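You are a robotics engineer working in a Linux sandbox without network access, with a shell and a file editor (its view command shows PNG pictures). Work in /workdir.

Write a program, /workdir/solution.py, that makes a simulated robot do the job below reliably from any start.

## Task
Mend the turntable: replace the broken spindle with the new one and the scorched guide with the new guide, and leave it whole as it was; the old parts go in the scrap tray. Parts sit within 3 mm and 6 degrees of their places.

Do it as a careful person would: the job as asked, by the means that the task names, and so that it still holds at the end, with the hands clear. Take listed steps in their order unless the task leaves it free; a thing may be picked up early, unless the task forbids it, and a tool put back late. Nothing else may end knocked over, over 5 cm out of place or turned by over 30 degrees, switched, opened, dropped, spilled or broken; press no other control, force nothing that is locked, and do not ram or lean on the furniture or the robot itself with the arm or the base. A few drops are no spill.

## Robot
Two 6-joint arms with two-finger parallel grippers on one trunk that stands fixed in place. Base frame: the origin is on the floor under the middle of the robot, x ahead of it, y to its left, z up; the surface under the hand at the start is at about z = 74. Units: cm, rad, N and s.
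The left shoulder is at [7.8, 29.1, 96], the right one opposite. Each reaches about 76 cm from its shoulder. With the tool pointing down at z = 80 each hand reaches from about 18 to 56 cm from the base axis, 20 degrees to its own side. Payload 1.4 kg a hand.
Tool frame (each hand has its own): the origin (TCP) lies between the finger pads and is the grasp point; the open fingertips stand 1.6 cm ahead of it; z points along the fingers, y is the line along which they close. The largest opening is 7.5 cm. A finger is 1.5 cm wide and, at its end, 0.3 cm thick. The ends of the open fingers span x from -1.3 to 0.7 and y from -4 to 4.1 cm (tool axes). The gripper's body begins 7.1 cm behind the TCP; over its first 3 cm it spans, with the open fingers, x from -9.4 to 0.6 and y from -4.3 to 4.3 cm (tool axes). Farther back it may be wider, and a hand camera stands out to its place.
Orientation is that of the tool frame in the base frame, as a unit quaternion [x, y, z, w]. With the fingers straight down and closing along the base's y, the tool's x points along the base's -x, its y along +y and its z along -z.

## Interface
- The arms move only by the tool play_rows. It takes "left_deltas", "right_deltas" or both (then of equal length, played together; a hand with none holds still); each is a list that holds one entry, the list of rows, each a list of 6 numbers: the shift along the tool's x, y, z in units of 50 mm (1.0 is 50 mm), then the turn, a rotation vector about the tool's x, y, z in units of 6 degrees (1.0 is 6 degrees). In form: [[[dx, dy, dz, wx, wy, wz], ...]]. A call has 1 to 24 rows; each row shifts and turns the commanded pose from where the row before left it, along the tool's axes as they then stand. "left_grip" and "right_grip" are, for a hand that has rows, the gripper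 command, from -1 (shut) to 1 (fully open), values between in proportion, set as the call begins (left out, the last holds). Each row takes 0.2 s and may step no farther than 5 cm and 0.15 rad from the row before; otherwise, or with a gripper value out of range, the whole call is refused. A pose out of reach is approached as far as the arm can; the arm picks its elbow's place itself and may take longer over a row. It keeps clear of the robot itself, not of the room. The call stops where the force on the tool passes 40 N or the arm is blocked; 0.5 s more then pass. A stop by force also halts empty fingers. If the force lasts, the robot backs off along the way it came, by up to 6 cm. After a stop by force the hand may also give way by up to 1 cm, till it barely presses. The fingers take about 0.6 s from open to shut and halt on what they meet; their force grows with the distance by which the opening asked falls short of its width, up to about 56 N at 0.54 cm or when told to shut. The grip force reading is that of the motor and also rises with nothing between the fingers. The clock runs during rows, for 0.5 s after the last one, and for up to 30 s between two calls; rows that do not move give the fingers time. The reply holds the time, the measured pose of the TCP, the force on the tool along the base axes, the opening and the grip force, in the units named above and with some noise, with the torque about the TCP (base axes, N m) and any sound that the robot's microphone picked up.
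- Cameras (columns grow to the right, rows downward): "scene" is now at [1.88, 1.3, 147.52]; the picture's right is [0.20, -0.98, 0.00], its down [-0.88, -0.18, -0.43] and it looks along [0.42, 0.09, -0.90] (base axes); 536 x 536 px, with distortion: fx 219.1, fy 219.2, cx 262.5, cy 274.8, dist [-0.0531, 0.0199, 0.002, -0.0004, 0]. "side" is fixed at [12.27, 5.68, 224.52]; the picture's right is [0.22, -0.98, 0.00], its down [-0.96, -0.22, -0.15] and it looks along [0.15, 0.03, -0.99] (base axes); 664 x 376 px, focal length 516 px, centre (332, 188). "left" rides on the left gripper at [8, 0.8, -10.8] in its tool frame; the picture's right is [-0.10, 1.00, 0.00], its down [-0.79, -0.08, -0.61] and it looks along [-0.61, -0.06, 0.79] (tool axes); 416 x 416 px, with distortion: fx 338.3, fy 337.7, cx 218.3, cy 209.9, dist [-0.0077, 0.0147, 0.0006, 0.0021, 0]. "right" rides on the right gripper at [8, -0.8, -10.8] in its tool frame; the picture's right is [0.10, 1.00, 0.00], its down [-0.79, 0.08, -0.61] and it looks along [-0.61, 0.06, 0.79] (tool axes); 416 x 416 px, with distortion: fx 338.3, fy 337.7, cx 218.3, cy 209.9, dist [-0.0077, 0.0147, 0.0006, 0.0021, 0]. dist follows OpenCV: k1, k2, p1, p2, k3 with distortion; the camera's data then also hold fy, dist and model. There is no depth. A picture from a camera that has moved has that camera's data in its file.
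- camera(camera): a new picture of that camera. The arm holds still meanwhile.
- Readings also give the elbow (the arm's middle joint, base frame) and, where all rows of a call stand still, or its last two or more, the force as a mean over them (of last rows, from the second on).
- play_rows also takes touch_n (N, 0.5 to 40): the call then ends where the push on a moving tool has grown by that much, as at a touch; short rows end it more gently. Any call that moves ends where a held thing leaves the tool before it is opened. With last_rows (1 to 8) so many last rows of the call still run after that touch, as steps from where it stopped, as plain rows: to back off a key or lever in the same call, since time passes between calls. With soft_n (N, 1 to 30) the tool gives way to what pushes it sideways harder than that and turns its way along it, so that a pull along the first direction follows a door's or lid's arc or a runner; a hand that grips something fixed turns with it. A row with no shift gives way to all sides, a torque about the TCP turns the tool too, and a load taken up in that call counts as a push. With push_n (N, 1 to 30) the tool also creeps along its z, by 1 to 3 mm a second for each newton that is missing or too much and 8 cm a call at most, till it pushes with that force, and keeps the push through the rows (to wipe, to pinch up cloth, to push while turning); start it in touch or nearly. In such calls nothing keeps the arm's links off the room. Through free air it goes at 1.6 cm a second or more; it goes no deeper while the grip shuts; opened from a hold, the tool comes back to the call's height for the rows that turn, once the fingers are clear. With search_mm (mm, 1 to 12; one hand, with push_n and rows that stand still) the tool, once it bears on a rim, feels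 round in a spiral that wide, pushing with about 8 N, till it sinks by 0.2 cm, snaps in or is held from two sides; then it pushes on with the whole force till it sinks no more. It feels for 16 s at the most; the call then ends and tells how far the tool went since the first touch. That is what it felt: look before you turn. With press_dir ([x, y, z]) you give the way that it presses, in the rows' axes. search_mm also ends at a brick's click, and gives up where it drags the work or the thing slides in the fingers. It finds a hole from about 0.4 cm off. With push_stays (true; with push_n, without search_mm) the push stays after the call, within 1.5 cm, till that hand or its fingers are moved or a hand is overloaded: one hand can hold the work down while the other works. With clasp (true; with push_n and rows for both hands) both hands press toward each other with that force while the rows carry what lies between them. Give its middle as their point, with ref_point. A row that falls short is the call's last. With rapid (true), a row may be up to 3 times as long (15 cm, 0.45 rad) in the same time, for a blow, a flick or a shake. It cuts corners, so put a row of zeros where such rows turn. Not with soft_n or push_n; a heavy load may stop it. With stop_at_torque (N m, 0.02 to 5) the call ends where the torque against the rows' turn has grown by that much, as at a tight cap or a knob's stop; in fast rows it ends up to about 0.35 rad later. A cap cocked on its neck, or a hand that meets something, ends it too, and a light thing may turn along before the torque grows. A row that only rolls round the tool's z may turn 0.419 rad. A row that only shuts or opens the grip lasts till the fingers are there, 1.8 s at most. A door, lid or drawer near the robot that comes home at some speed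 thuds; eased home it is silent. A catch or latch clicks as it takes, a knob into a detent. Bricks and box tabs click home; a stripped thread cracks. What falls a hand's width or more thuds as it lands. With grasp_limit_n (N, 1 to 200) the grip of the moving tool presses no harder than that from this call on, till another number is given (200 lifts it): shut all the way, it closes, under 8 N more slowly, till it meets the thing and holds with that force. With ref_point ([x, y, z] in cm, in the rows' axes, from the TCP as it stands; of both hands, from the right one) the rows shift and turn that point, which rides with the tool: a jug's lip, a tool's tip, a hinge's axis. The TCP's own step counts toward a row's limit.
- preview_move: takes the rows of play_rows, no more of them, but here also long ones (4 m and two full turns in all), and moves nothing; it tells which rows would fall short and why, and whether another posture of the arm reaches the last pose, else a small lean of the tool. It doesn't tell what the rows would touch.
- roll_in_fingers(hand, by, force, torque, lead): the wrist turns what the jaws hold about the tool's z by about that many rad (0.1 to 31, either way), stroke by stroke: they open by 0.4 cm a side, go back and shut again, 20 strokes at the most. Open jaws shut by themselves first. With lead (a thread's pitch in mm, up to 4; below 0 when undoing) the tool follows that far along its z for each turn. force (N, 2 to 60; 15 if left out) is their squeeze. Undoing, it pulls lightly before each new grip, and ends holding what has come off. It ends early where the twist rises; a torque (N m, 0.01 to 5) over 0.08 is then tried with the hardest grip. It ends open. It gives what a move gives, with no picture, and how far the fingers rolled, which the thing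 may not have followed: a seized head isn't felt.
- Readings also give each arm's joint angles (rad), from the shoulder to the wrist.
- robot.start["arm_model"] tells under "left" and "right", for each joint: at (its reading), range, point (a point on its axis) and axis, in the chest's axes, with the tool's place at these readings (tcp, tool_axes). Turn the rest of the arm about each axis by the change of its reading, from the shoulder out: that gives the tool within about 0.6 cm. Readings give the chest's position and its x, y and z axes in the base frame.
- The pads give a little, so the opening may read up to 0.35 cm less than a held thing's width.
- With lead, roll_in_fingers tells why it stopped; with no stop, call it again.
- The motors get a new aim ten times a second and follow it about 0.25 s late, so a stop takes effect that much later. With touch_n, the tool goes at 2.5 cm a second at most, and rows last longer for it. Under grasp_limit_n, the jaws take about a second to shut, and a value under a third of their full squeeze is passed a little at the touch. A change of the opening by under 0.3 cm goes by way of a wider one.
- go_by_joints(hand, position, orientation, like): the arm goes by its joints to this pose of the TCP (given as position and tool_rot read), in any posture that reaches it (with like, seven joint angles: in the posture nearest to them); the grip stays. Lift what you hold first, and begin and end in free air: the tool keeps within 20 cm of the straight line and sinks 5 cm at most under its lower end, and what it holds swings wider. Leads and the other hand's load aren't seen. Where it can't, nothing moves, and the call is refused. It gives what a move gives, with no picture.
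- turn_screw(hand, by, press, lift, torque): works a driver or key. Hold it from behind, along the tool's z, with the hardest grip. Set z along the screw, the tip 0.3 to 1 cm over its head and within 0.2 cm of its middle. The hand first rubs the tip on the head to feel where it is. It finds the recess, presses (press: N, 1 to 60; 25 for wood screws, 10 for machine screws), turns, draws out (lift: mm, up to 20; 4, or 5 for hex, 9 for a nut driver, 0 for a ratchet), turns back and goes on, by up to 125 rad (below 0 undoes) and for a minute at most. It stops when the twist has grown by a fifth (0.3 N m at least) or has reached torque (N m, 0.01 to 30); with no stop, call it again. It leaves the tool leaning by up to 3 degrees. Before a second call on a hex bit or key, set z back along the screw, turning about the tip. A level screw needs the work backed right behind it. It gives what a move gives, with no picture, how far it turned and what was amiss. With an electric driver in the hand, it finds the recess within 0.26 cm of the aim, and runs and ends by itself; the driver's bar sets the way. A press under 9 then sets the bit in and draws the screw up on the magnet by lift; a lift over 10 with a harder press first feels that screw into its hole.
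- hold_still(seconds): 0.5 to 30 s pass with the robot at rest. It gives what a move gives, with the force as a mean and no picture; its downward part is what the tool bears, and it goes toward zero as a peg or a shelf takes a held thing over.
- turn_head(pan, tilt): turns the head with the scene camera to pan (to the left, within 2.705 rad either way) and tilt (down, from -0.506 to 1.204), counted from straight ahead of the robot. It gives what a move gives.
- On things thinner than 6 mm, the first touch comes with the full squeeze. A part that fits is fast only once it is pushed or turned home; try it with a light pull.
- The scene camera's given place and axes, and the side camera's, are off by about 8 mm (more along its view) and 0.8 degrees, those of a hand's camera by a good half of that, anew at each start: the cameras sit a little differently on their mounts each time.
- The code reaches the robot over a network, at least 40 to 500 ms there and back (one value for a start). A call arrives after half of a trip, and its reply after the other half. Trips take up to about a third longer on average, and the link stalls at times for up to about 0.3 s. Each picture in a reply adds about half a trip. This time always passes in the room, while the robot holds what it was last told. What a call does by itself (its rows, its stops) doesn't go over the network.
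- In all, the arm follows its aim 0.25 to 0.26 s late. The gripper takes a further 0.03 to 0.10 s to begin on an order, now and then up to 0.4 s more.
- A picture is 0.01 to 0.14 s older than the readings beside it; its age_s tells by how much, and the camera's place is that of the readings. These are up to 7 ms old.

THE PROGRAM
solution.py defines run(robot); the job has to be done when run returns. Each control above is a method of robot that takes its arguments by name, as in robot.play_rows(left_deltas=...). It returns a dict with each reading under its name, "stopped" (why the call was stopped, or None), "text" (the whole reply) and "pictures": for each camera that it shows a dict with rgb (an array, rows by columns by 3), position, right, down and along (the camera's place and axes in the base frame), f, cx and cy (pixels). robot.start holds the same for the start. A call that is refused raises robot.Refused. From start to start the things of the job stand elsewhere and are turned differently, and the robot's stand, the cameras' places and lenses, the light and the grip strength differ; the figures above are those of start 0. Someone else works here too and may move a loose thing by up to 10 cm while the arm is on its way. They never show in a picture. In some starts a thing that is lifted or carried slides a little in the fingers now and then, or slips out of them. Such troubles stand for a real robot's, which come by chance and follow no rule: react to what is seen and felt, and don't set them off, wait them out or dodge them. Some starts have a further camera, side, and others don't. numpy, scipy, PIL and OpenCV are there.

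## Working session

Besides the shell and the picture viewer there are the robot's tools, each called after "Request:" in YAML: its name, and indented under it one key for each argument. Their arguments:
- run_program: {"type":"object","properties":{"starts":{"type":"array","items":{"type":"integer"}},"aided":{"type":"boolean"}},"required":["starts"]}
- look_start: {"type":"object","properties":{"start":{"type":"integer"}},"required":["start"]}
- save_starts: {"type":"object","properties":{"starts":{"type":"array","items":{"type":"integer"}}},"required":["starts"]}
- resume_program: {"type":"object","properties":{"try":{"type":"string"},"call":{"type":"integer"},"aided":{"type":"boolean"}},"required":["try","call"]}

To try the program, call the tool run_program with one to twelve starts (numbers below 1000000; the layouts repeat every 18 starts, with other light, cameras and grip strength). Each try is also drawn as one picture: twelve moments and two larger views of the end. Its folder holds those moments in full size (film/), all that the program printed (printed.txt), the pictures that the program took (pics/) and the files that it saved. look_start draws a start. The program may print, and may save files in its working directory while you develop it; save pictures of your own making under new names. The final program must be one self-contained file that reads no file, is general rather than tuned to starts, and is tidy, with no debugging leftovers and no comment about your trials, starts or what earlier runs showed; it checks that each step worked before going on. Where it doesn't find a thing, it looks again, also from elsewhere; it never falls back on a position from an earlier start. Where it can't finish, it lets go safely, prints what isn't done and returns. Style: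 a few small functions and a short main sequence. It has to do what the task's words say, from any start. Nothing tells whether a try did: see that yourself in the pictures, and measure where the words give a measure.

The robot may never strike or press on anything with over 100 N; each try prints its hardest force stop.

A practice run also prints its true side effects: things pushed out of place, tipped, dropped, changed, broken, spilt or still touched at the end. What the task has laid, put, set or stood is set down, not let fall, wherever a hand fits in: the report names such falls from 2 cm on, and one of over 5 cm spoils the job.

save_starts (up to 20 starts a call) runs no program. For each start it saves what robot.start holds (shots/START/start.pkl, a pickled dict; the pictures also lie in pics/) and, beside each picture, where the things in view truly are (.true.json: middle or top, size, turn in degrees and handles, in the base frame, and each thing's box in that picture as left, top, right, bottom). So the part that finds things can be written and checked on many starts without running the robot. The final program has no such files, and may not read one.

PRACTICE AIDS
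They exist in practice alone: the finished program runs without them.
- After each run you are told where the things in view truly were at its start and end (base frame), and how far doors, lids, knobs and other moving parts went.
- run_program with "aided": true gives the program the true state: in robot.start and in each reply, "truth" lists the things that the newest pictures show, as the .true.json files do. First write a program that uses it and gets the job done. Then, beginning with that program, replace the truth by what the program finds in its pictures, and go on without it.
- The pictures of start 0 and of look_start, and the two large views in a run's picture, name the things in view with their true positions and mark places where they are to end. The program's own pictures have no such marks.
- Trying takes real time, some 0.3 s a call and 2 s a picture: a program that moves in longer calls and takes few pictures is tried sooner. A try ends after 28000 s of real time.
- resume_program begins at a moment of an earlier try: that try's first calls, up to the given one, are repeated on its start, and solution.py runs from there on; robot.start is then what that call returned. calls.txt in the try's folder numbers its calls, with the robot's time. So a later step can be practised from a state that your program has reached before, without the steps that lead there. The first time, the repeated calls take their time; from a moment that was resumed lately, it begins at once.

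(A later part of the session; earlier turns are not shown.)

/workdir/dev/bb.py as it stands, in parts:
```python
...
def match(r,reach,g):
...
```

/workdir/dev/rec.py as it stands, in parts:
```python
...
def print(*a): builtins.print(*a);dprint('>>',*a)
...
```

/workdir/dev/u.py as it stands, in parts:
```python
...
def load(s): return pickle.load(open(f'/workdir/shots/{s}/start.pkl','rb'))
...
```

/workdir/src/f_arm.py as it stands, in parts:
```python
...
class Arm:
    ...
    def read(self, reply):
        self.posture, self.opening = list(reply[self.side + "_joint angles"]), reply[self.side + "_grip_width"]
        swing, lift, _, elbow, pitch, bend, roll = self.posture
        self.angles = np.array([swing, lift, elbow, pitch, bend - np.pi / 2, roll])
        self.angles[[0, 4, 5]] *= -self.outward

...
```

```bash
cd /workdir; cat src/h_things.py src/i_find.py
```

```text
# ---------------------------------------------------------------- the things of the job

PAD = np.array([0.0, 0.0, 0.6])
TIP_CORNERS = np.array([[0.69, 0.0, 1.39], [-0.39, 0.0, 1.39]])
PLATTER_SEAT, GUIDE_SEAT, SPINDLE_SEAT = up(3.27), up(0.35), up(1.45) @ turn("z", -np.pi / 2)
Grasp = namedtuple("Grasp", "tool opening widths cost")


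def pinch(lean):
    """A tool that points down, leaning about its closing line, with its lowest corner at z = 0."""
    tool = turn("y", -rad(lean)) @ FINGERS_DOWN @ shift(-PAD)
    return up(-apply(tool, TIP_CORNERS)[:, 2].min()) @ tool


def radial_grasps(angles, radius, z, leans, opening, widths, slant=0, cost=0.0):
    """Grasps that close along a radius, with the hand facing either way round."""
    return [Grasp(turn("z", rad(angle)) @ shift(radius, 0, z) @ turn("y", rad(slant)) @ turn("z", rad(way)) @ pinch(lean),
                  opening, widths, cost + (abs(lean - 12) / 60) ** 2)
            for angle, way, lean in product(angles, (90, -90), leans)]


def moved(pose, grasps):
    return [grasp._replace(tool=pose @ grasp.tool) for grasp in grasps]


def glass_rim(eye, z, channel=DARK):
    """The platter shows a dark line along those parts of its rim that are seen about from above."""
    edges = outline(circle(12.19, z, 180), channel)
    rays = eye - edges.points
    slant = np.arctan2(-(rays * edges.points)[:, :2].sum(1) / 12.19, rays[:, 2])
    return only(edges, (slant > rad(-23)) & (slant < rad(32)))


class Base(Thing):
    """Its frame lies on the hub, 5 cm over the table, with x toward the back wall."""
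    solids = (box((-15.3, 15.3), (-15.1, 15.1), (-5, 0.0)), box((14.5, 15.3), (-15.1, 15.1), (0, 4.6)),
              box((-15.3, -9.3), (-15.1, 15.1), (-5, 0.4)), box((9.3, 15), (-15.1, 15.1), (-5, 0.4)),
              box((-15, 15), (9.3, 15.1), (-5, 0.4)), box((-15, 15), (-15.1, -9.3), (-5, 0.4)),
              box((-15, 15), (14.7, 15.1), (-5, 0.9)), box((-15, 15), (-15.1, -14.7), (-5, 0.9)),
              box((-13, 13), (-17.2, 17.2), (-5, -4.6)), box((21, 60), (-30, 38), (-5, 24)),
              box((-80, 80), (76, 120), (-5, 80)))
    rests, cell, distance, covered = spins(up(5), -45, 46, 3), 0.4, 46, True

    well = joined(outline(circle(9.27, 0.46, 120)[::-1], PALE), outline(circle(0.8, 0.16, 24), DARK),
                  outline(circle(0.2, 0.18, 10) + [0, -3.1, 0], RED))

    def shapes(self):
        return (self.shape if self.covered else lambda eye: self.well,)

    def shape(self, eye):
        """The front edge and the side rails, with the platter in its place."""
        parts = [outline([[-14.52, 14, 0.36], [-14.52, -14, 0.36]], PALE)]
        for side in (1, -1):
            for y, z in [(14.75, 0.89)] if eye[1] * side > 14.75 else [(14.75, 0.31), (15.0, 0.89)]:
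                parts.append(outline([[14 * side, y * side, z], [-14 * side, y * side, z]], PALE))
        edges = joined(*parts)
        through = edges.points + (eye - edges.points) * 2.8 / eye[2]
        return joined(only(edges, norm(through[:, :2], axis=1) > 12.7), glass_rim(eye, PLATTER_SEAT[2, 3]))


class Tray(Thing):
    solids = (box((-11.5, 11.5), (-12.5, 12.5), (-3, -2.6)),
              *(box((x - 0.25, x + 0.25), (-12.5, 12.5), (-3, 0)) for x in (-11.3, 11.3)),
              *(box((-11.5, 11.5), (y - 0.25, y + 0.25), (-3, 0)) for y in (-12.3, 12.3)))
    rests, cell, distance = spins(up(3), -90, 90, 3), 0.5, 40

    def shape(self, eye):
        return silhouette(eye, [corners(box((-11.5, 11.5), (-12.5, 12.5), (-3, 0)))], RED, 0.8)


class Block(Thing):
    solids = (cylinder(2.8, (-1.6, 0)),)
    rests, cell, distance = [up(1.6)], 0.15, 24

    def shape(self, eye):
        return joined(outline(circle(2.8, 0, 48), ANY), outline(circle(0.75, 0, 24), DARK))


class Part(Thing):
    """A thing to be carried: it has grasps, a force to hold it with and a weight."""
    weight, cell, hover, press, on_edge = 0.0, 0.15, 0.9, 1.0, up(2.3)
    lift, entry, foot = 3.0, 0.0, np.eye(4)
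    watchers, failed, snug = ("holder", "helper"), (), (0, FULL_OPENING)

    def droop(self, opening):
        return 0.0

    def come_to_rest(self):
        self.put(self.pose, spread(0.4, 3))

    def stances(self):
        """A flat part may also lie with one side up on something."""
        leaning = (up(self.radius * np.sin(angle)) @ turn("y", angle) @ rest
                   for angle in rad([12, 22]) for rest in self.rests[::8])
        return self.rests, [pose for lean in leaning for pose in spins(lean, 0, 360, 30)]

    def height(self, pose):
        """How far its frame lies over its lowest point at this pose."""
        return (self.balls[:, 3] - self.balls[:, :3] @ pose[2, :3]).max()


class Spindle(Part):
    """Its frame lies on top of the head, with x toward the lobe that has the red dot."""
    lobe = np.r_[circle(2.46, 0, 4, -0.39, 0.39), circle(2.66, -0.54, 4, -0.386, 0.386),
                 prism(np.array([[1, 0.8, 0], [1, -0.8, 0]]), 0.22)]
    pieces = [prism(circle(1.36, 0, 30), 0.22), prism(circle(0.64, 0, 16), 2.65), *three(lobe)]
    dot = np.array([1.82, 0, 0])
    balls = np.r_[balls(np.concatenate(three([[2.1, 0.5, -0.2], [2.1, -0.5, -0.2], [1, 0, -0.2]])), 0.55),
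                  balls([[0, 0, -0.3], [0, 0, -1.2], [0, 0, -2.1]], 0.65)]
    lying = up(1.95) @ turn("y", rad(-58))
    on_edge, on_head = up(2.2) @ turn("y", rad(-85)), turn("y", np.pi)
    rests = spins(up(2.78), 0, 120, 8) + spins(lying, 0, 360, 10)
    along_lobe = radial_grasps((0, 120, 240), 0.62, -1.0, range(-18, 43, 6), 5.6, (3.3, 4.5))
    across_lobes = moved(shift(-0.4, 0, 0), radial_grasps([90], 0, -1.0, range(-54, 61, 6), 7.0, (4.6, 5.5), cost=0.25))
    by_stem = moved(on_head, radial_grasps((30, 90, 150), 0, 1.0, range(-60, 61, 10), 3.2, (0.9, 1.6), cost=0.5))
    grasps = along_lobe + across_lobes + moved(turn("z", rad(120)), across_lobes) + moved(turn("z", rad(240)), across_lobes) + by_stem
    radius, distance, force, hover, entry, press = 2.7, 22, 25, 0.6, 1.3, 4.0
    foot, watchers, seats = up(-2.65), ("holder",), [SPINDLE_SEAT]

    def shapes(self):
        return self.shape, partial(self.shape, channel=ANY)

    def stances(self):
        return self.rests, spins(self.on_head, 0, 120, 8)

    def shape(self, eye, channel=PALE):
        edges = silhouette(eye, self.pieces, channel, 0.2)
        return joined(edges, outline(circle(0.2, 0, 10) + self.dot, RED)) if eye[2] > 0.3 * norm(eye) else edges

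    def orient(self, picture):
        spots = apply(self.pose, three(np.r_[circle(0.08, 0, 7), circle(0.45, 0, 7)] + self.dot))
        red = sample(picture.channels[RED], picture.locate(spots))
        marks = red[:, :8].mean(1) - red[:, 8:].max(1)
        if marks.max() > 0.2:
            self.spin(rad(120) * marks.argmax())
        return (marks.max() > 0.2) != (tilt(self.pose) > rad(150))


class BrokenSpindle(Spindle):
    grasps = [grasp._replace(widths=(0.7 * grasp.widths[0], grasp.widths[1])) for grasp in Spindle.grasps]

    def orient(self, picture):
        return super().orient(picture) or self.point[2] < TABLE_Z + 5

    def shape(self, eye, channel=DARK):
        """The ends of the two lobes without the dot are chipped, and so left out."""
        edges = super().shape(eye, channel)
        return only(edges, (norm(edges.points[:, :2], axis=1) < 2.1) | (edges.points[:, 0] > 0.5))


class Guide(Part):
    """Its frame lies in the middle of the band, with x toward a wheel."""
    band = [prism(np.r_[circle(7.14, 0.4, 2, a, a + rad(12)), circle(7.52, 0.4, 2, a, a + rad(12))], 0.8)
            for a in rad(np.arange(0, 360, 12))]
    wheels = three(apply(turn("y", np.pi / 2), prism(circle(0.68, 8.27, 16), 0.55)))
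    balls = np.r_[balls(circle(7.4, 0, 48), 0.45), balls(circle(7.8, 0, 3), 0.7)]
    rests, distance = spins(up(0.7), 0, 120, 4), 30
    grasps = radial_grasps([a for a in range(0, 360, 10) if 30 <= a % 120 <= 90], 7.33, -0.05, range(0, 37, 12),
                           1.9, (0.12, 0.9))
    radius, force = 8.3, 30

    def shapes(self):
        return self.shape, self.plain_shape

    def shape(self, eye):
        return joined(outline(circle(7.52, 0.4, 60), PALE, 1), outline(circle(7.14, 0.4, 60)[::-1], PALE, 1),
                      silhouette(eye, self.wheels, DARK, 0.2, self.band))

    def rim(self, eye):
        return circle(7.5, 0.4, 80)

    def plain_shape(self, eye, channel=ANY):
        return joined(silhouette(eye, self.band, channel, 0.8, self.wheels),
                      silhouette(eye, self.wheels, channel, 0.2, self.band))


class ScorchedGuide(Guide):
    wheels, share = three(apply(turn("y", np.pi / 2), prism(circle(0.62, 8.2, 16), 0.5))), 0.55

    def shape(self, eye):
        return self.plain_shape(eye, WARM)


class Platter(Part):
    """Its frame lies level with the top of the rim. Its balls reach lower than it does, as it may droop."""
    solids = (cylinder(12.2, (-1.2, 0)), cylinder(11.6, (-2.3, -1.2)))
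    balls = np.r_[balls(circle(11.0, -1.4, 36), 1.4), balls(circle(8.2, -2.1, 24), 1.4), balls(circle(2, -1.7, 6), 1.4)]
    lugs = np.concatenate(three(np.r_[circle(0.3, -2, 8), circle(0.5, -2, 16)] + [0, 2.05, 0]))
    rests, seats, distance, share, clear = [up(2.3)], [PLATTER_SEAT], 34, 0.75, True
    grasps = radial_grasps(range(0, 360, 20), 11.35, -1.5, range(0, 25, 12), 2.4, (0.2, 0.95), slant=30)
    radius, force, snug, weight, lift, watchers = 12.2, 200, (0.47, 0.72), 5.6, 4.2, ("helper",)

    def shapes(self):
        return self.shape, partial(self.shape, channel=ANY)

    def shape(self, eye, channel=DARK):
        return glass_rim(eye, 0, channel)

    def rim(self, eye):
        return self.shape(eye).points

    def orient(self, picture):
        """Over the table its lugs show as pale spots."""
        if self.point[2] < TABLE_Z + 4:
            angles = rad(np.arange(-60, 60))
            spots = np.array([apply(self.pose @ turn("z", angle), self.lugs) for angle in angles])
            pale = sample(picture.channels[PALE], picture.locate(spots))
            self.spin(angles[np.clip(pale / np.median(pale), 0.9, 1.2).mean(1).argmax()])
        return True

    def come_to_rest(self):
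        flat = shift(self.point[:2], TABLE_Z) @ self.rests[0] @ turn("z", yaw(self.pose))
        if near(self.pose, flat, 1.2, 10):
            self.put(flat, spread([0.5, 0.5, 0.15], [0.4, 0.4, 3]))
        else:
            super().come_to_rest()

    def height(self, pose):
        return super().height(pose) - 1.2

    def droop(self, opening):
        """The sloping rim wedges between the fingers: the wider they stay, the lower its far side hangs."""
        return rad(np.interp(opening, (0.4, 0.55, 0.7, 1.0), (-5, 0, 1.5, 13)))



# ---------------------------------------------------------------- finding things

SEARCH = ((0, 0), (0, -16), (0, 16), (14, 0), (-10, 0), (10, -30), (10, 30))
VIEWS = ((1.0, 68, 0), (1.0, 60, 50), (1.0, 60, -50), (1.5, 75, 0), (1.2, 50, 100), (1.2, 50, -100))


class Finder(Bench):
    """Knows the things of the job and finds them with the hands' cameras."""

    def __init__(self, robot):
        super().__init__(robot)
        self.base, self.tray, self.block = self.add(Base, "base"), self.add(Tray, "scrap tray"), self.add(Block, "drilled block")
        self.platter = self.add(Platter, "glass platter")
        self.old_spindle, self.new_spindle = self.add(BrokenSpindle, "broken spindle"), self.add(Spindle, "new spindle")
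        self.old_guide, self.new_guide = self.add(ScorchedGuide, "scorched guide"), self.add(Guide, "new guide")
        self.parts = [thing for thing in self.things if isinstance(thing, Part)]
        self.guess = Thing(self.belief, "guess")

    def see(self, picture, thing):
        """Whether the picture shows the thing about where it is believed to be."""
        covered = thing is self.base and self.base.covered
        free = picture.free if covered else self.unhidden(picture, thing, thing.point[2] + 0.4)
        return thing.known and any(observe(picture, thing, shape, free) for shape in thing.shapes())

    def see_hub(self, picture):
        """Ties the picture to the base, and to the new spindle on it, which also shows through the platter."""
        spindle = self.new_spindle
        marks = [self.base, spindle] if not spindle.holder and norm(spindle.point - self.base.point) < 2 else [self.base]
        return any([self.see(picture, mark) for mark in marks])

    def is_possible(self, part, pose, surface):
        """Whether a part at this pose would neither sink into the surface nor be the other part of its kind."""
        twins = [other for other in self.parts if other.known and other is not part and other.balls is part.balls]
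        return (pose[2, 3] - part.height(pose) > surface - 0.8
                and all(norm(twin.point - pose[:3, 3]) > 3 for twin in twins))

    def spot(self, picture, thing, centre, reach, stance, surface):
        """Whether the picture shows the thing resting on the surface anywhere near the centre."""
        centre = np.r_[centre[:2], surface + stance[0][2, 3]]
        free = self.unhidden(picture, thing, centre[2] + 0.4)
        rests = [up(surface) @ rest for rest in stance]
        if thing not in self.parts:
            doubt = spread([1.5, 1.5, 0.05], [0.1, 0.1, 4])
        elif surface == TABLE_Z and stance is thing.rests:
            doubt = spread([0.6, 0.6, 0.15], [1.5, 1.5, 5])
        else:
            doubt = spread(0.6, 5)

        def fit(pose):
            self.guess.put(pose, doubt)
            return measure(picture, self.guess, shape, free)[0], pose

        for shape in thing.shapes():
            fits = map(fit, likely_poses(picture, free, shape, rests, centre, reach, thing.cell))
            best, pose = max(fits, key=lambda found: found[0].count * found[0].share)
            if (best.share > thing.share + 0.05 and best.count > 0.3 * len(shape(inv(best.pose)[:3, 3]).points)
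                    and (thing not in self.parts or self.is_possible(thing, picture.camera.pose @ best.pose, surface))):
                thing.put(pose, doubt)
                if observe(picture, thing, shape, free) and thing.orient(picture):
                    return True
        return False

    def views(self, arm, point, distance):
        """Pictures of a point from one side after another."""
        ready = bool(faces(arm, point, distance))
        if ready:
            yield self.look(arm)
        for farther, elevation, azimuth in VIEWS[ready:]:
            if self.face(arm, point, distance * farther, elevation, azimuth):
                yield self.look(arm)

    def identify(self, picture, thing, centre):
        """Whether the picture shows the thing, where it was or else on the table, the base or the tray."""
        surfaces = [TABLE_Z] + [TABLE_Z + 5.1, TABLE_Z + 0.8] * (thing.known and thing in self.parts)
        if thing in self.parts and norm(centre - self.base.point) < 12:
            self.see_hub(picture)
        if self.see(picture, thing) and thing.orient(picture):
            return True
        return any(self.spot(picture, thing, centre, 18, *how) for how in product(thing.stances(), surfaces))

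    def find(self, thing, point=None, arm=None, patience=len(SEARCH)):
        """Looks for a thing round the point or where it was last, then farther off."""
        point = thing.point if point is None else point
        for count, (x, y) in enumerate(SEARCH[:patience]):
            place = point + [x, y, 0]
            looker = arm or (self.left if place[1] > self.base.point[1] + 3 else self.right)
            self.park(self.other(looker))
            distance = thing.distance + 12 * (count > 0 or not thing.known) * (thing.distance < 35)
            if any(self.identify(picture, thing, place) for picture in islice(self.views(looker, place, distance), 2 if count else 6)):
                return True
            arm = None
        return False

    def require(self, thing, *where):
        if not self.find(thing, *where):
            raise GiveUp(f"the {thing.name} is not to be seen")

    def calibrate(self, arm):
        """Views of the base from several sides show how far the arm's readings are off."""
        self.park(self.other(arm))
        shown = filter(lambda picture: self.see(picture, self.base), self.views(arm, self.base.point, 40))
        if len(list(islice(shown, 3))) < 2:
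            raise GiveUp(f"the {arm.side} camera does not show the base")

    def survey(self):
        """Finds all that stands on the table; the old parts are taken to be in their places."""
        for arm in (self.left, self.right):
            self.look(arm)
        self.require(self.base, np.array([40, 0, TABLE_Z + 5]), self.left)
        self.platter.put(self.base.pose @ PLATTER_SEAT, spread(0.3, 1))
        self.calibrate(self.right)
        self.require(self.tray, apply(self.base.pose, [0, -30, -3]))
        self.find(self.block, apply(self.base.pose, [-12, -26, -3]), patience=1)
        self.require(self.new_spindle, apply(self.base.pose, [-14, -27, -3]))
        self.calibrate(self.left)
        self.require(self.new_guide, apply(self.base.pose, [0, 30, -4]))
        self.base.covered = False
        self.base.loosen(spread([0.15, 0.15, 0.03], [0, 0, 0.2]))
        for part, seat in ((self.platter, PLATTER_SEAT), (self.old_guide, GUIDE_SEAT), (self.old_spindle, SPINDLE_SEAT)):
            part.put(self.base.pose @ seat, spread([0.5, 0.5, 0.1], [0.5, 0.5, 2]))

    def free_place(self, arm, part, middle, wish):
        """Looks round the middle for the place nearest to the wish where the table is bare and the part has room."""
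        grid = level_grid(np.r_[middle[:2], TABLE_Z], 36, 1.0)
        own = norm((grid - part.point)[..., :2], axis=2) < part.radius + 1
        bare, room, wood = np.zeros(own.shape, np.uint8), np.zeros(own.shape), None
        for x, y in ((0, 0), (-8, 12), (10, 12), (16, -4), (-10, -4), (2, 20)):
            if (room > 1.8).sum() <= 10 and self.face(arm, middle + [x, y * arm.outward, 0], 48, 60):
                picture = self.look(arm)
                pixels = picture.locate(grid)
                seen = sample(self.unhidden(picture, part, TABLE_Z), pixels) > 0.99
                red, green, blue = cv2.split(np.log(sample(picture.channels[ANY], pixels) + 0.05))
                tint = np.dstack([red - blue, red - green, green / 3])
                wood = np.median(tint[seen & (norm(grid - middle, axis=2) < 15)], 0) if wood is None else wood
                bare[seen & (own | (norm(tint - wood, axis=2) < 0.2))] = 1
                room = cv2.distanceTransform(np.pad(bare, 1), cv2.DIST_L2, 5)[1:-1, 1:-1] - part.radius
        if room.max() <= 0:
            raise GiveUp(f"there is no room on the table for the {part.name}")
        places = grid[room >= min(1.8, room.max())]
        return places[norm(places[:, :2] - wish[:2], axis=1).argmin()]
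```

```bash
cd /workdir/dev; cat rel.py; cat u.py; cat sm.py; ls ../runs | tail -50
```

```text
from u import *
import sys
name=sys.argv[1];A=[]
for d in sum((sorted(glob.glob('/workdir/runs/%s*'%a)) for a in sys.argv[2:]),[]):
    L=pickle.load(open(d+'/log.pkl','rb'));hub=np.array([t for t in L[0][2]['truth'] if t['name']=='glass platter'][0]['centre']).round()
    get=lambda i,n=name:next((np.array(t['centre'][:2])-hub[:2] for t in L[i][2].get('truth',[]) if t['name']==n),np.full(2,np.nan))
    for i,(n,k,o) in enumerate(L):
        g=k.get('left_grip',0)
        if n=='play_rows' and abs((g+1)*3.75-(2.4 if 'plat' in name else 1.9))<.01 and L[i-1][2].get('left_grip_width',9)<1 and np.linalg.norm(get(i))<1 and any(L[j][0]=='camera' for j in range(i-12,i)) and not any(L[j][1].get('left_grip')==-1 for j in range(i-3,i)):
            u=np.array(o['left_position'][:2])-hub[:2];u/=np.linalg.norm(u);R=np.array([u,[-u[1],u[0]]])
            row=np.array([R@get(j) for j in range(i-3,i+2)]+[R@(get(i+1,'new guide')-get(i-3,'new guide'))]);A.append(row)
            print(d[-11:],i,'a%4.0f w%.2f'%(np.degrees(np.arctan2(u[1],u[0])),L[i-1][2]['left_grip_width']),' | '.join('%5.2f %5.2f'%tuple(x) for x in row))
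A=np.array(A);print(np.nanmean(A,0).ravel().round(2),'\n',np.nanstd(A,0).ravel().round(2))
import numpy as np, cv2, json, pickle, glob, os
from scipy.spatial.transform import Rotation as Rot
np.set_printoptions(precision=3,suppress=True,linewidth=170)
def load(s): return pickle.load(open(f'/workdir/shots/{s}/start.pkl','rb'))
def truth(s):
    seen={}
    for f in glob.glob(f'/workdir/shots/{s}/pics/*.true.json'):
        for t in json.load(open(f))['things']: seen[t['name']]=t
    return seen
def T(R,p):
    M=np.eye(4);M[:3,:3]=R;M[:3,3]=p;return M
def toolT(d,h): return T(Rot.from_quat(d[h+'_tool_rot']).as_matrix(),d[h+'_position'])
def camT(p):
    R=np.array([p['right'],p['down'],p['along']]).T
    return T(Rot.from_matrix(R).as_matrix(),p['position'])
def proj(p,X,C=None):
    C=camT(p) if C is None else C
    Y=(np.atleast_2d(X)-C[:3,3])@C[:3,:3]
    x,y=Y[:,0]/Y[:,2],Y[:,1]/Y[:,2]
    k1,k2,p1,p2,k3=p.get('dist',[0]*5)
    r=x*x+y*y;g=1+k1*r+k2*r*r+k3*r**3
    return np.c_[p['f']*(x*g+2*p1*x*y+p2*(r+2*x*x))+p['cx'],p.get('fy',p['f'])*(y*g+p1*(r+2*y*y)+2*p2*x*y)+p['cy']]
inv=np.linalg.inv
def sheet(ims,n,name,scale=1):
    ims=[cv2.resize(i,None,fx=scale,fy=scale,interpolation=cv2.INTER_CUBIC if scale>1 else cv2.INTER_AREA) if scale!=1 else i for i in ims]
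    h=max(i.shape[0] for i in ims);w=max(i.shape[1] for i in ims)
    rows=(len(ims)+n-1)//n
    o=np.zeros((rows*h,n*w,3),np.uint8)
    for k,i in enumerate(ims): o[k//n*h:k//n*h+i.shape[0],k%n*w:k%n*w+i.shape[1]]=i
    cv2.imwrite('/workdir/v/'+name+'.png',o)
def bgr(p): return np.ascontiguousarray(p['rgb'][:,:,::-1])
def runlog(run):
    d=sorted(glob.glob(f'/workdir/runs/{run}*'))[0]
    return pickle.load(open(d+'/log.pkl','rb'))
def pics(L): return [(c,p,o) for n,k,o in L if n=='camera' for c,p in o['pictures'].items()]
def ortho(p,c,z,half,res,C=None,img=None):
    n=int(2*half/res);g=(np.arange(n)-(n-1)/2)*res
    X=np.stack(np.broadcast_arrays(c[0]-g[:,None],c[1]-g[None,:],z),-1).reshape(-1,3)
    uv=proj(p,X,C).astype(np.float32).reshape(n,n,2)
    return cv2.remap(bgr(p) if img is None else img,uv[...,0],uv[...,1],cv2.INTER_CUBIC)
ALL=sorted(int(x) for x in os.listdir('/workdir/shots'))
def core(*names):
    import types,sys
    m=types.ModuleType('S');sys.modules['S']=m
    for f in sorted(glob.glob('/workdir/src/*.py')):
        if not names or os.path.basename(f)[0] in '0'+names[0]: exec(compile(open(f).read(),f,'exec'),m.__dict__)
    return m
def draw(pic,items,k=2,im=None):
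    if im is None: im=cv2.resize(pic.rgb[...,::-1].clip(0,255).astype(np.uint8),None,fx=k,fy=k,interpolation=cv2.INTER_CUBIC)
    for pose,pts,col in items:
        for u,v in pic.pixels(pts@pose[:3,:3].T+pose[:3,3]):
            if abs(u)<2000 and abs(v)<2000: cv2.circle(im,(int(round(((u+.5)*k-.5)*8)),int(round(((v+.5)*k-.5)*8))),8,col,-1,cv2.LINE_AA,3)
    return im
"""one line per run: calls per stage, platter grips"""
from u import *
import sys,re
for d in sorted(glob.glob('/workdir/runs/%s*'%sys.argv[1])):
    t=open(d+'/dbg.txt').read();n=[int(x) for x in re.findall(r'^===== \w+ (\d+)',t,re.M)];L=pickle.load(open(d+'/log.pkl','rb'))
    g=[(i,o['left_grip_width']) for i,(m,k,o) in enumerate(L) if k.get('left_grip')==-1 and k.get('grasp_limit_n')==200]
    print(d.split('/')[-1],np.diff(n+[len(L)]),'grips',''.join(('>' if j and i-g[j-1][0]<6 else ' ')+'%.2f'%w for j,(i,w) in enumerate(g)),'leant',sum('leant' in o.get('text','') for m,k,o in L),'stops',t.count('STOP'),[o['heard'] for m,k,o in L if o.get('heard')])
022_start10
022_start6
023_start10
023_start18
023_start5
024_start18
024_start4
025_start18
026_start4
026_start8
027_start4
027_start8
028_start4
029_start4
030_start4
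030_start8
031_start4
032_start4
033_start4
034_start4
035_start3
035_start4
035_start5
035_start8
036_start3
036_start4
036_start5
036_start8
037_start4
038_start4
039_start0
039_start1
039_start10
039_start14
039_start17
039_start2
040_start1
040_start10
040_start17
040_start6
040_start7
040_start9
041_start9
042_start1
042_start11
042_start12
042_start13
042_start15
042_start16
042_start9
```

```bash
cd /workdir; cat src/f_arm.py src/e_belief.py; cat dev/z0.py
```

```text
# ---------------------------------------------------------------- one arm

STIFFNESS = np.array([80.0, 80.0, 80.0, 11.0, 10.0, 10.0])
FRICTION = np.array([3.6, 4.5, 3.6, 9.5, 10.0, 9.5]) / 1000
UNREAD_SAG = rad([0.0, 0.04, 0.0, 0.34, 0.6, 0.6])
PLAY = rad([0.1, 0.0, 0.0, 0.0, 0.0, 0.1])
FULL_OPENING = 7.5
NO_LOAD = (np.zeros(3), 0.0)
STILL = [[0.0] * 6] * 2


def sweep(start, goal, step):
    """Tool poses seen from the shoulder: round the shoulder, tipping no more than start and goal differ."""
    first, last = joint_angles(start), joint_angles(goal)
    swing = wrap(heading(goal[:3, 3]) - heading(start[:3, 3]))
    spin = last[0] - first[0] - last[5] + first[5]
    spin += wrap(yaw(goal @ inv(start)) - spin)
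    unswung, unspun = apply(turn("z", -swing), goal[:3, 3]), turn("z", -spin) @ goal
    count = int(np.ceil(max(norm(goal[:3, 3] - start[:3, 3]), 28 * np.abs(last - first).max(), 1e-6) / step))
    poses = []
    for share in np.arange(1, count + 1) / count:
        poses.append(turn("z", share * spin) @ between(start, unspun, share))
        poses[-1][:3, 3] = apply(turn("z", share * swing), start[:3, 3] + share * (unswung - start[:3, 3]))
    return poses


def chord(start, goal, bow):
    """A sweep along the straight line, bowed ahead by so much."""
    poses = sweep(start, goal, 9.0)
    for share, pose in zip(np.linspace(0, 1, len(poses) + 1)[1:], poses):
        pose[:3, 3] = start[:3, 3] + share * (goal[:3, 3] - start[:3, 3]) + [bow * np.sin(np.pi * share), 0, 0]
    return poses


def rows_between(start, goal, pace=1.0):
    twist = to_twist(inv(start) @ goal)
    count = int(np.ceil(max(norm(twist[:3]) / 4.8, norm(twist[3:]) / 0.145, 1e-6) / pace))
    moves = Rotation.from_rotvec(-np.outer(np.arange(count) / count, twist[3:])).apply(twist[:3])
    return [(np.r_[move / 5, twist[3:] / rad(6)] / count).round(6).tolist() for move in moves]


class Arm:
    """Moves the tool to true poses: it allows for the joints' friction, sag and false readings."""

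    def __init__(self, robot, belief, side):
        self.robot, self.side = robot, side
        self.outward = np.sign(SHOULDERS[side][1])
        lean = np.r_[0, 0, -0.15, rad([-0.38 * self.outward, -0.83, 0])]
        self.shoulder = Unknown(belief, shift(SHOULDERS[side]) @ from_twist(lean), spread([0.5, 0.4, 0.3], 0.3))
        self.offsets = Unknown(belief, np.eye(4), np.diag(rad([0.7, 0.9, 0.7, 1.8, 1.5, 2.8]) ** 2))
        self.offsets.value[:] = rad([0, 0.55, 0.15, 0, 0, 0])
        self.stray = Unknown(belief, np.eye(4), spread(0.1, 0.2))
        self.slack, self.trim, self.load = np.zeros(6), np.zeros(6), NO_LOAD
        self.read(robot.start)
        self.command, self.stopped = joint_frames(self.angles)[-1], False
        self.mount = inv(shift(SHOULDERS[side]) @ self.command) @ Picture(robot.start["pictures"][side]).pose
        self.camera = Thing(belief, "camera")
        self.camera.put(self.pose @ self.mount, spread([0.28, 0.28, 0.55], 0.45), self)
        self.fingers = Thing(belief, "fingers")
        self.fingers.put(self.pose, spread(0.01, 0.05), self)

    def read(self, reply):
        self.posture, self.opening = list(reply[self.side + "_joint angles"]), reply[self.side + "_grip_width"]
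        swing, lift, _, elbow, pitch, bend, roll = self.posture
        self.angles = np.array([swing, lift, elbow, pitch, bend - np.pi / 2, roll])
        self.angles[[0, 4, 5]] *= -self.outward

    def note(self, reply):
        before = self.angles
        self.read(reply)
        keep = np.exp(-norm(self.angles - before) / 0.8)
        self.stray.loosen((1 - keep ** 2) * spread(0.1, 0.2), keep)
        self.slack = np.clip(self.slack + before - self.angles, -PLAY, PLAY)

    def torques(self, angles):
        """Joint torques from the arm's own weight and from its load."""
        frames = joint_frames(angles)
        return own_torques(frames), weight_torques(frames, apply(frames[-1], self.load[0]), self.load[1])

    def unread(self, angles):
        return self.offsets.value + self.slack + UNREAD_SAG * sum(self.torques(angles))

    @property
    def frames(self):
        return self.shoulder.local @ joint_frames(self.angles + self.unread(self.angles))

    @property
    def pose(self):
        return self.frames[-1] @ self.stray.local

    def slopes(self):
        return (self.shoulder.columns(adjoint(self.shoulder.local)) + self.stray.columns(adjoint(self.pose))
                + self.offsets.columns(joint_twists(self.frames)))

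    def from_shoulder(self, pose):
        return inv(self.shoulder.local) @ pose @ inv(self.stray.local)

    def in_room(self, tool):
        return self.shoulder.local @ tool @ self.stray.local

    def path(self, stations, step):
        """The poses that the tool passes on its way through the stations."""
        tools = [self.from_shoulder(pose) for pose in stations]
        return [self.in_room(tool) for start, goal in zip(tools, tools[1:]) for tool in sweep(start, goal, step)]

    def room(self, pose):
        """How far the joints stay from their limits at this pose."""
        return joint_room(joint_angles(self.from_shoulder(pose)) - self.offsets.value)

    def swung(self, pose, height):
        """The pose as the shoulder's lifting joint alone would bring it to this height."""
        joint = self.frames[1]
        for _ in range(2):
            rise = np.cross(joint[:3, 1], pose[:3, 3] - joint[:3, 3])[2]
            pose = joint @ turn("y", (height - pose[2, 3]) / rise) @ inv(joint) @ pose
        return pose

    def nudged(self, pose, point):
        """The pose as the three large joints alone would bring it to a point near by."""
        twists = adjoint(inv(pose)) @ joint_twists(self.frames)[:, :3]
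        return pose @ from_twist(twists @ np.linalg.solve(twists[:3], apply(inv(pose), point)))

    def call(self, rows, **options):
        try:
            reply = self.robot.play_rows(**{self.side + "_deltas": [rows]}, **options)
        except self.robot.Refused:
            return False
        self.note(reply)
        return not reply["stopped"] and "out of reach" not in reply["text"]

    def play(self, rows, **options):
        """Plays rows; tells whether they all ran to their end."""
        if all(self.call(rows[first:first + 24], **options) for first in range(0, len(rows), 24)):
            return True
        self.call(STILL)
        if self.opening < 0.1 or not self.load[1]:
            self.load, self.trim = NO_LOAD, np.zeros(6)
        self.command, self.stopped = joint_frames(self.holding_aim(self.angles))[-1], True
        return False

    def restate(self):
        """A stop leaves the robot's commanded pose known only roughly; this sets it anew."""
        with suppress(self.robot.Refused):
            reply = self.robot.go_by_joints(
                hand=self.side, position=(self.command[:3, 3] + SHOULDERS[self.side]).tolist(),
                orientation=Rotation.from_matrix(self.command[:3, :3]).as_quat().tolist(), like=self.posture)
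            self.note(reply)
            self.stopped = bool(reply["stopped"])

    def holding_aim(self, angles):
        own, load = self.torques(angles)
        return angles + self.trim - (load + 0.03 * own) / STIFFNESS

    def move(self, *goals, step=2.5, press=None, **options):
        """Goes through the goals; with press (N) it ends bearing down on whatever it meets."""
        if self.stopped:
            self.restate()
        aims, before, lead = [], self.angles, np.zeros(6)
        for tool in map(self.from_shoulder, self.path([self.pose, *goals], step)):
            angles = joint_angles(tool)
            angles = angles - self.unread(angles)
            lead, before = np.clip(lead + (angles - before) / 0.003, -1, 1), angles
            rest = self.holding_aim(angles)
            aims.append(rest + lead * (FRICTION + PLAY + 0.15 * np.abs(sum(self.torques(angles))) / STIFFNESS))
        if press is None:
            aims += [aims[-1], aims[-1], rest]
        else:
            push = weight_torques(joint_frames(angles), tool[:3, 3], press) / STIFFNESS
            aims += list(aims[-1] + np.outer(np.linspace(0, 1, 3 + int(abs(press))), push))
        commands = [joint_frames(np.clip(aim, *JOINT_RANGES))[-1] for aim in aims]
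        rows = sum(map(rows_between, commands, commands[1:]), rows_between(self.command, commands[0], 0.2))
        self.command = commands[-1]
        done = self.play(rows, **options)
        if done and press is None and joint_room(angles) > 0.03:
            error = np.clip(angles - self.angles, -0.04, 0.04)
            self.trim = np.clip(self.trim + 0.8 * error - 0.55 * np.clip(error, -0.01, 0.01), -0.08, 0.08)
        return done

    def settle(self, goal, cm=0.15, degrees=1.0, tries=4, step=1.0):
        for _ in range(tries):
            if near(self.pose, goal, cm, degrees):
                return True
            self.move(goal, step=step)
        return False

    def grip(self, opening, force=200):
        self.play(STILL, grasp_limit_n=force, **{self.side + "_grip": 2 * opening / FULL_OPENING - 1})

    def look(self):
        self.play(STILL[:1])
        self.stray.loosen(spread(0.05, 0.05))
        return Picture(self.robot.camera(camera=self.side)["pictures"][self.side], self.camera)


# ---------------------------------------------------------------- what is known, and how well

class Belief:
    """One Kalman filter over the arms' errors and the poses of all things."""

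    def __init__(self):
        self.mean, self.covariance = np.zeros(0), np.zeros((0, 0))

    def update(self, slopes, prior, change, posterior):
        gain = self.covariance @ slopes.T @ inv(prior)
        self.mean += gain @ change
        self.covariance -= gain @ (prior - posterior) @ gain.T
        self.covariance = (self.covariance + self.covariance.T) / 2


class Unknown:
    """Six numbers of the belief, which may stand for the error of a pose."""

    def __init__(self, belief, pose, covariance):
        self.belief, self.index = belief, slice(len(belief.mean), len(belief.mean) + 6)
        belief.mean, belief.covariance = np.pad(belief.mean, (0, 6)), np.pad(belief.covariance, (0, 6))
        self.reset(pose, covariance)

    def reset(self, pose, covariance):
        self.anchor = pose
        self.loosen(covariance, keep=0.0)

    def loosen(self, covariance, keep=1.0):
        self.belief.mean[self.index] *= keep
        self.belief.covariance[self.index] *= keep
        self.belief.covariance[:, self.index] *= keep
        self.belief.covariance[self.index, self.index] += covariance

    @property
    def value(self):
        return self.belief.mean[self.index]

    @property
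    def local(self):
        return self.anchor @ from_twist(self.value)

    def columns(self, block):
        slopes = np.zeros((6, len(self.belief.mean)))
        slopes[:, self.index] = block
        return slopes


class Thing(Unknown):
    """A thing that rests in the room or rides in the hand of its holder."""
    solids, balls, share, clear = (), np.zeros((0, 4)), 0.6, False

    def __init__(self, belief, name):
        super().__init__(belief, np.eye(4), spread(0, 0))
        self.name, self.holder, self.known = name, None, False

    def put(self, pose, covariance, holder=None):
        self.holder, self.known = holder, True
        self.reset(inv(holder.pose) @ pose if holder else pose, covariance)

    def shapes(self):
        """Functions that give the outline for a place of the eye, to be tried in turn."""
        return (self.shape,)

    def stances(self):
        """Lists of the poses in which it may rest on a surface, to be tried in turn."""
        return (self.rests,)

    def orient(self, picture):
        """Settles how the thing is turned where its outline leaves that open."""
        return True

    def spin(self, angle):
        """Turns the thing's frame about its axis and keeps what is known of its place."""
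        change, belief = adjoint(turn("z", -angle)), self.belief
        self.anchor = self.anchor @ turn("z", angle)
        belief.mean[self.index] = change @ self.value
        belief.covariance[self.index] = change @ belief.covariance[self.index]
        belief.covariance[:, self.index] = belief.covariance[:, self.index] @ change.T

    @property
    def pose(self):
        return self.holder.pose @ self.local if self.holder else self.local

    @property
    def point(self):
        return self.pose[:3, 3]

    def slopes(self):
        return self.columns(adjoint(self.pose)) + (self.holder.slopes() if self.holder else 0)


def measure(picture, thing, shape, free):
    """Fits an outline near where the thing is believed to be; gives the fit and the filter's update."""
    slopes = adjoint(inv(thing.pose)) @ (thing.slopes() - picture.camera.slopes())
    prior = slopes @ thing.belief.covariance @ slopes.T + spread(0.02, 0.1)
    expected = inv(picture.camera.pose) @ thing.pose
    fit = fit_outline(picture, expected, prior, shape, free)
    return fit, (slopes, prior, to_twist(inv(expected) @ fit.pose), fit.covariance)


def observe(picture, thing, shape, free):
    """Takes the picture into the belief if it shows the thing about where it should be."""
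    fit, (slopes, prior, change, posterior) = measure(picture, thing, shape, free)
    seen = fit.share > thing.share and fit.count > 20 and change @ inv(prior) @ change < 35
    if seen:
        thing.belief.update(slopes, prior, change, posterior)
    return seen
def main(r):
    b=Job(r);steps=[b.survey,b.set_platter_aside,b.find_old_guide,b.replace_spindle,b.replace_guide,b.put_platter_back,b.check_scrap,b.clear_hands]
    b.stage=0;restore(b)
    for i in range(b.stage,len(steps)):
        b.stage=i;dprint('=====',steps[i].__name__,len(r.log)-1);steps[i]()
```

```bash
cd /workdir/dev; cat > pl.py <<'E'
"""platter placements: estimate vs truth after each release"""
from u import *
import sys,re
A=[]
for d in sum((sorted(glob.glob('/workdir/runs/%s*'%a)) for a in sys.argv[1:]),[]):
    out=os.popen('python ev.py %s'%d.split('/')[-1]).read()
    L=pickle.load(open(d+'/log.pkl','rb'));hub=np.array([t for t in L[0][2]['truth'] if t['name']=='glass platter'][0]['centre'])
    if 'put_platter_back' not in out: continue
    last=None
    for l in out[out.index('put_platter_back'):].split('\n'):
        m=re.match(r'(\d+) . glass platter OK \S+ rel \[(.*?)\] (\S+) (\S+) TRUE \[(.*?)\] (\S+) (\S+)',l)
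        if m:
            e=np.array(m[2].split(),float);t=np.array(m[5].split(','),float)-hub
            if abs(t[2])<.15:
                print(d[-11:],m[1],'before',last,'est',e[:2],'true',t[:2].round(1),'hub',hub[:2]);A.append(np.r_[t[:2],e[:2]-t[:2]])
            else: last='%s %s tilt %s/%s'%(e[:3],t.round(1),m[4],m[7])
A=np.array(A);print(A.mean(0),A.std(0))
E
python pl.py 036 037 038 039 040 041 042; cat ../runs/042_start9/printed.txt | tail; ls ../runs/042_start9
```

```text
/036_start3 221 before [ 0.28 -0.09  4.3 ] [ 0.3 -0.2  1. ] tilt 1.7/2 est [-0.11  0.27] true [-0.1  0.1] hub [43.  3.]
/036_start3 244 before [0.29 0.   4.09] [ 0.4 -0.2  0.7] tilt 1.2/2 est [-0.04  0.13] true [ 0.  -0.1] hub [43.  3.]
/036_start4 277 before [ 0.21 -0.19  4.27] [ 0.2 -0.4  0.9] tilt 0.7/1 est [0.01 0.09] true [ 0.  -0.1] hub [48. -7.]
/036_start5 314 before [ 0.21 -0.09  4.15] [ 0.3 -0.3  0.9] tilt 2.3/2 est [-0.11  0.21] true [-0.1 -0.1] hub [33. -2.]
/036_start8 231 before [ 0.38 -0.15  4.33] [ 0.3 -0.4  1. ] tilt 1.6/2 est [-0.07  0.08] true [-0.2 -0.2] hub [38. -7.]
/039_start0 304 before [ 0.34 -0.02  4.03] [0.3 0.  0.7] tilt 0.7/1 est [-0.09  0.01] true [-0.1  0. ] hub [38.  8.]
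039_start14 356 before [ 0.23 -0.14  4.05] [ 0.3 -0.2  0.7] tilt 0.9/1 est [-0.1  -0.03] true [0. 0.] hub [43.  3.]
/039_start2 281 before [ 0.18 -0.26  4.16] [ 0.3 -0.1  0.4] tilt 1.4/2 est [-0.    0.04] true [0.  0.2] hub [48.  3.]
040_start10 338 before [ 0.22 -0.16  4.23] [ 0.2 -0.2  0.9] tilt 1.2/1 est [-0.02  0.21] true [0.  0.2] hub [48. 13.]
040_start10 367 before [ 0.31 -0.02  4.1 ] [0.4 0.1 0.7] tilt 1.4/2 est [-0.01 -0.02] true [0. 0.] hub [48. 13.]
040_start17 316 before [ 0.2  -0.12  4.05] [ 0.3 -0.1  0.8] tilt 2.0/2 est [ 0.37 -0.19] true [ 0.4 -0.2] hub [43. 13.]
040_start17 345 before [0.38 0.07 4.28] [0.4 0.1 1. ] tilt 2.0/3 est [-0.09  0.22] true [-0.1  0.3] hub [43. 13.]
040_start17 379 before [0.37 0.08 4.31] [0.4 0.1 1. ] tilt 2.0/3 est [-0.21  0.05] true [-0.2  0.1] hub [43. 13.]
/040_start6 374 before [ 0.21 -0.15  4.17] [ 0.3 -0.2  0.9] tilt 1.4/2 est [-0.11  0.14] true [-0.1  0.1] hub [43. -2.]
/040_start6 409 before [ 0.34 -0.14  4.34] [ 0.5 -0.1  1. ] tilt 1.9/2 est [0.04 0.03] true [0.1 0.1] hub [43. -2.]
/040_start6 526 before [ 0.12 -0.16  4.09] [ 0.2 -0.2  0.8] tilt 1.5/2 est [-0.17  0.22] true [-0.1  0.2] hub [43. -2.]
/040_start6 554 before [ 0.32 -0.1   4.22] [ 0.5 -0.1  0.9] tilt 1.8/2 est [-0.07 -0.1 ] true [ 0.  -0.1] hub [43. -2.]
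/040_start6 665 before [ 0.28 -0.13  4.17] [ 0.3 -0.1  0.8] tilt 1.6/2 est [-0.17  0.07] true [-0.1  0.1] hub [43. -2.]
/040_start6 701 before [ 0.24 -0.15  4.24] [ 0.4 -0.1  0.9] tilt 1.5/2 est [-0.02  0.02] true [0.1 0.1] hub [43. -2.]
/040_start6 815 before [ 0.19 -0.13  4.09] [ 0.2 -0.1  0.8] tilt 1.5/2 est [-0.09  0.09] true [0.  0.1] hub [43. -2.]
/040_start7 308 before [ 0.31 -0.12  4.23] [ 0.4 -0.1  0.9] tilt 1.3/2 est [-0.22  0.02] true [-0.1  0. ] hub [43. 13.]
/040_start7 335 before [0.34 0.02 4.19] [0.4 0.  0.8] tilt 1.4/2 est [-0.06 -0.01] true [0. 0.] hub [43. 13.]
/040_start7 455 before [ 0.3  -0.18  4.1 ] [ 0.4 -0.3  0.8] tilt 1.0/2 est [-0.09  0.1 ] true [0.  0.1] hub [43. 13.]
/040_start9 257 before [ 0.09 -0.16  3.9 ] [ 0.1 -0.2  0.4] tilt 1.1/3 est [-0.16  0.28] true [-0.2  0.1] hub [43. -7.]
/040_start9 378 before [ 0.24 -0.07  4.1 ] [ 0.2 -0.2  0.3] tilt 1.6/2 est [-0.14 -0.01] true [-0.2 -0.1] hub [43. -7.]
/042_start1 312 before [ 0.4  -0.05  4.14] [ 0.5 -0.1  0.8] tilt 2.0/2 est [-0.15 -0.15] true [-0.1 -0.2] hub [38. 13.]
/042_start1 350 before [ 0.36 -0.07  4.14] [0.4 0.  0.8] tilt 2.3/3 est [-0.17  0.09] true [-0.1  0.1] hub [38. 13.]
042_start11 278 before [ 0.3  -0.13  4.11] [ 0.3 -0.2  0.9] tilt 1.2/2 est [-0.1  0. ] true [-0.1  0. ] hub [43.  8.]
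042_start12 394 before [ 0.15 -0.19  4.23] [ 0.2 -0.2  0.9] tilt 1.5/2 est [ 0.04 -0.05] true [0.1 0. ] hub [48. -7.]
042_start13 319 before [ 0.18 -0.12  4.1 ] [ 0.2 -0.1  0.8] tilt 1.4/2 est [-0.14 -0.01] true [-0.1  0. ] hub [43.  8.]
042_start15 398 before [ 0.14 -0.24  4.02] [ 0.2 -0.2  0.7] tilt 1.5/2 est [ 0.18 -0.04] true [0.2 0. ] hub [48.  3.]
042_start15 424 before [ 0.34 -0.03  4.47] [0.4 0.1 1.1] tilt 1.4/2 est [-0.06  0.  ] true [0.  0.1] hub [48.  3.]
042_start16 341 before [0.44 0.07 4.23] [0.5 0.1 0.9] tilt 2.7/3 est [ 0.05 -0.1 ] true [ 0.1 -0.1] hub [38. 13.]
/042_start9 309 before [ 0.25 -0.15  4.22] [ 0.2 -0.3  0.9] tilt 1.4/2 est [-0.17 -0.14] true [-0.3 -0.2] hub [43. -7.]
/042_start9 339 before [ 0.24 -0.09  4.37] [ 0.2 -0.2  0.9] tilt 1.4/3 est [-0.2  0. ] true [-0.3 -0.1] hub [43. -7.]
[-0.046  0.014 -0.024  0.029] [0.134 0.125 0.06  0.105]
glass platter: it is not to be seen in the fingers; trying again
calls.txt
dbg.txt
film
film.png
log.pkl
pics
printed.txt
snaps.pkl
solution.py
```

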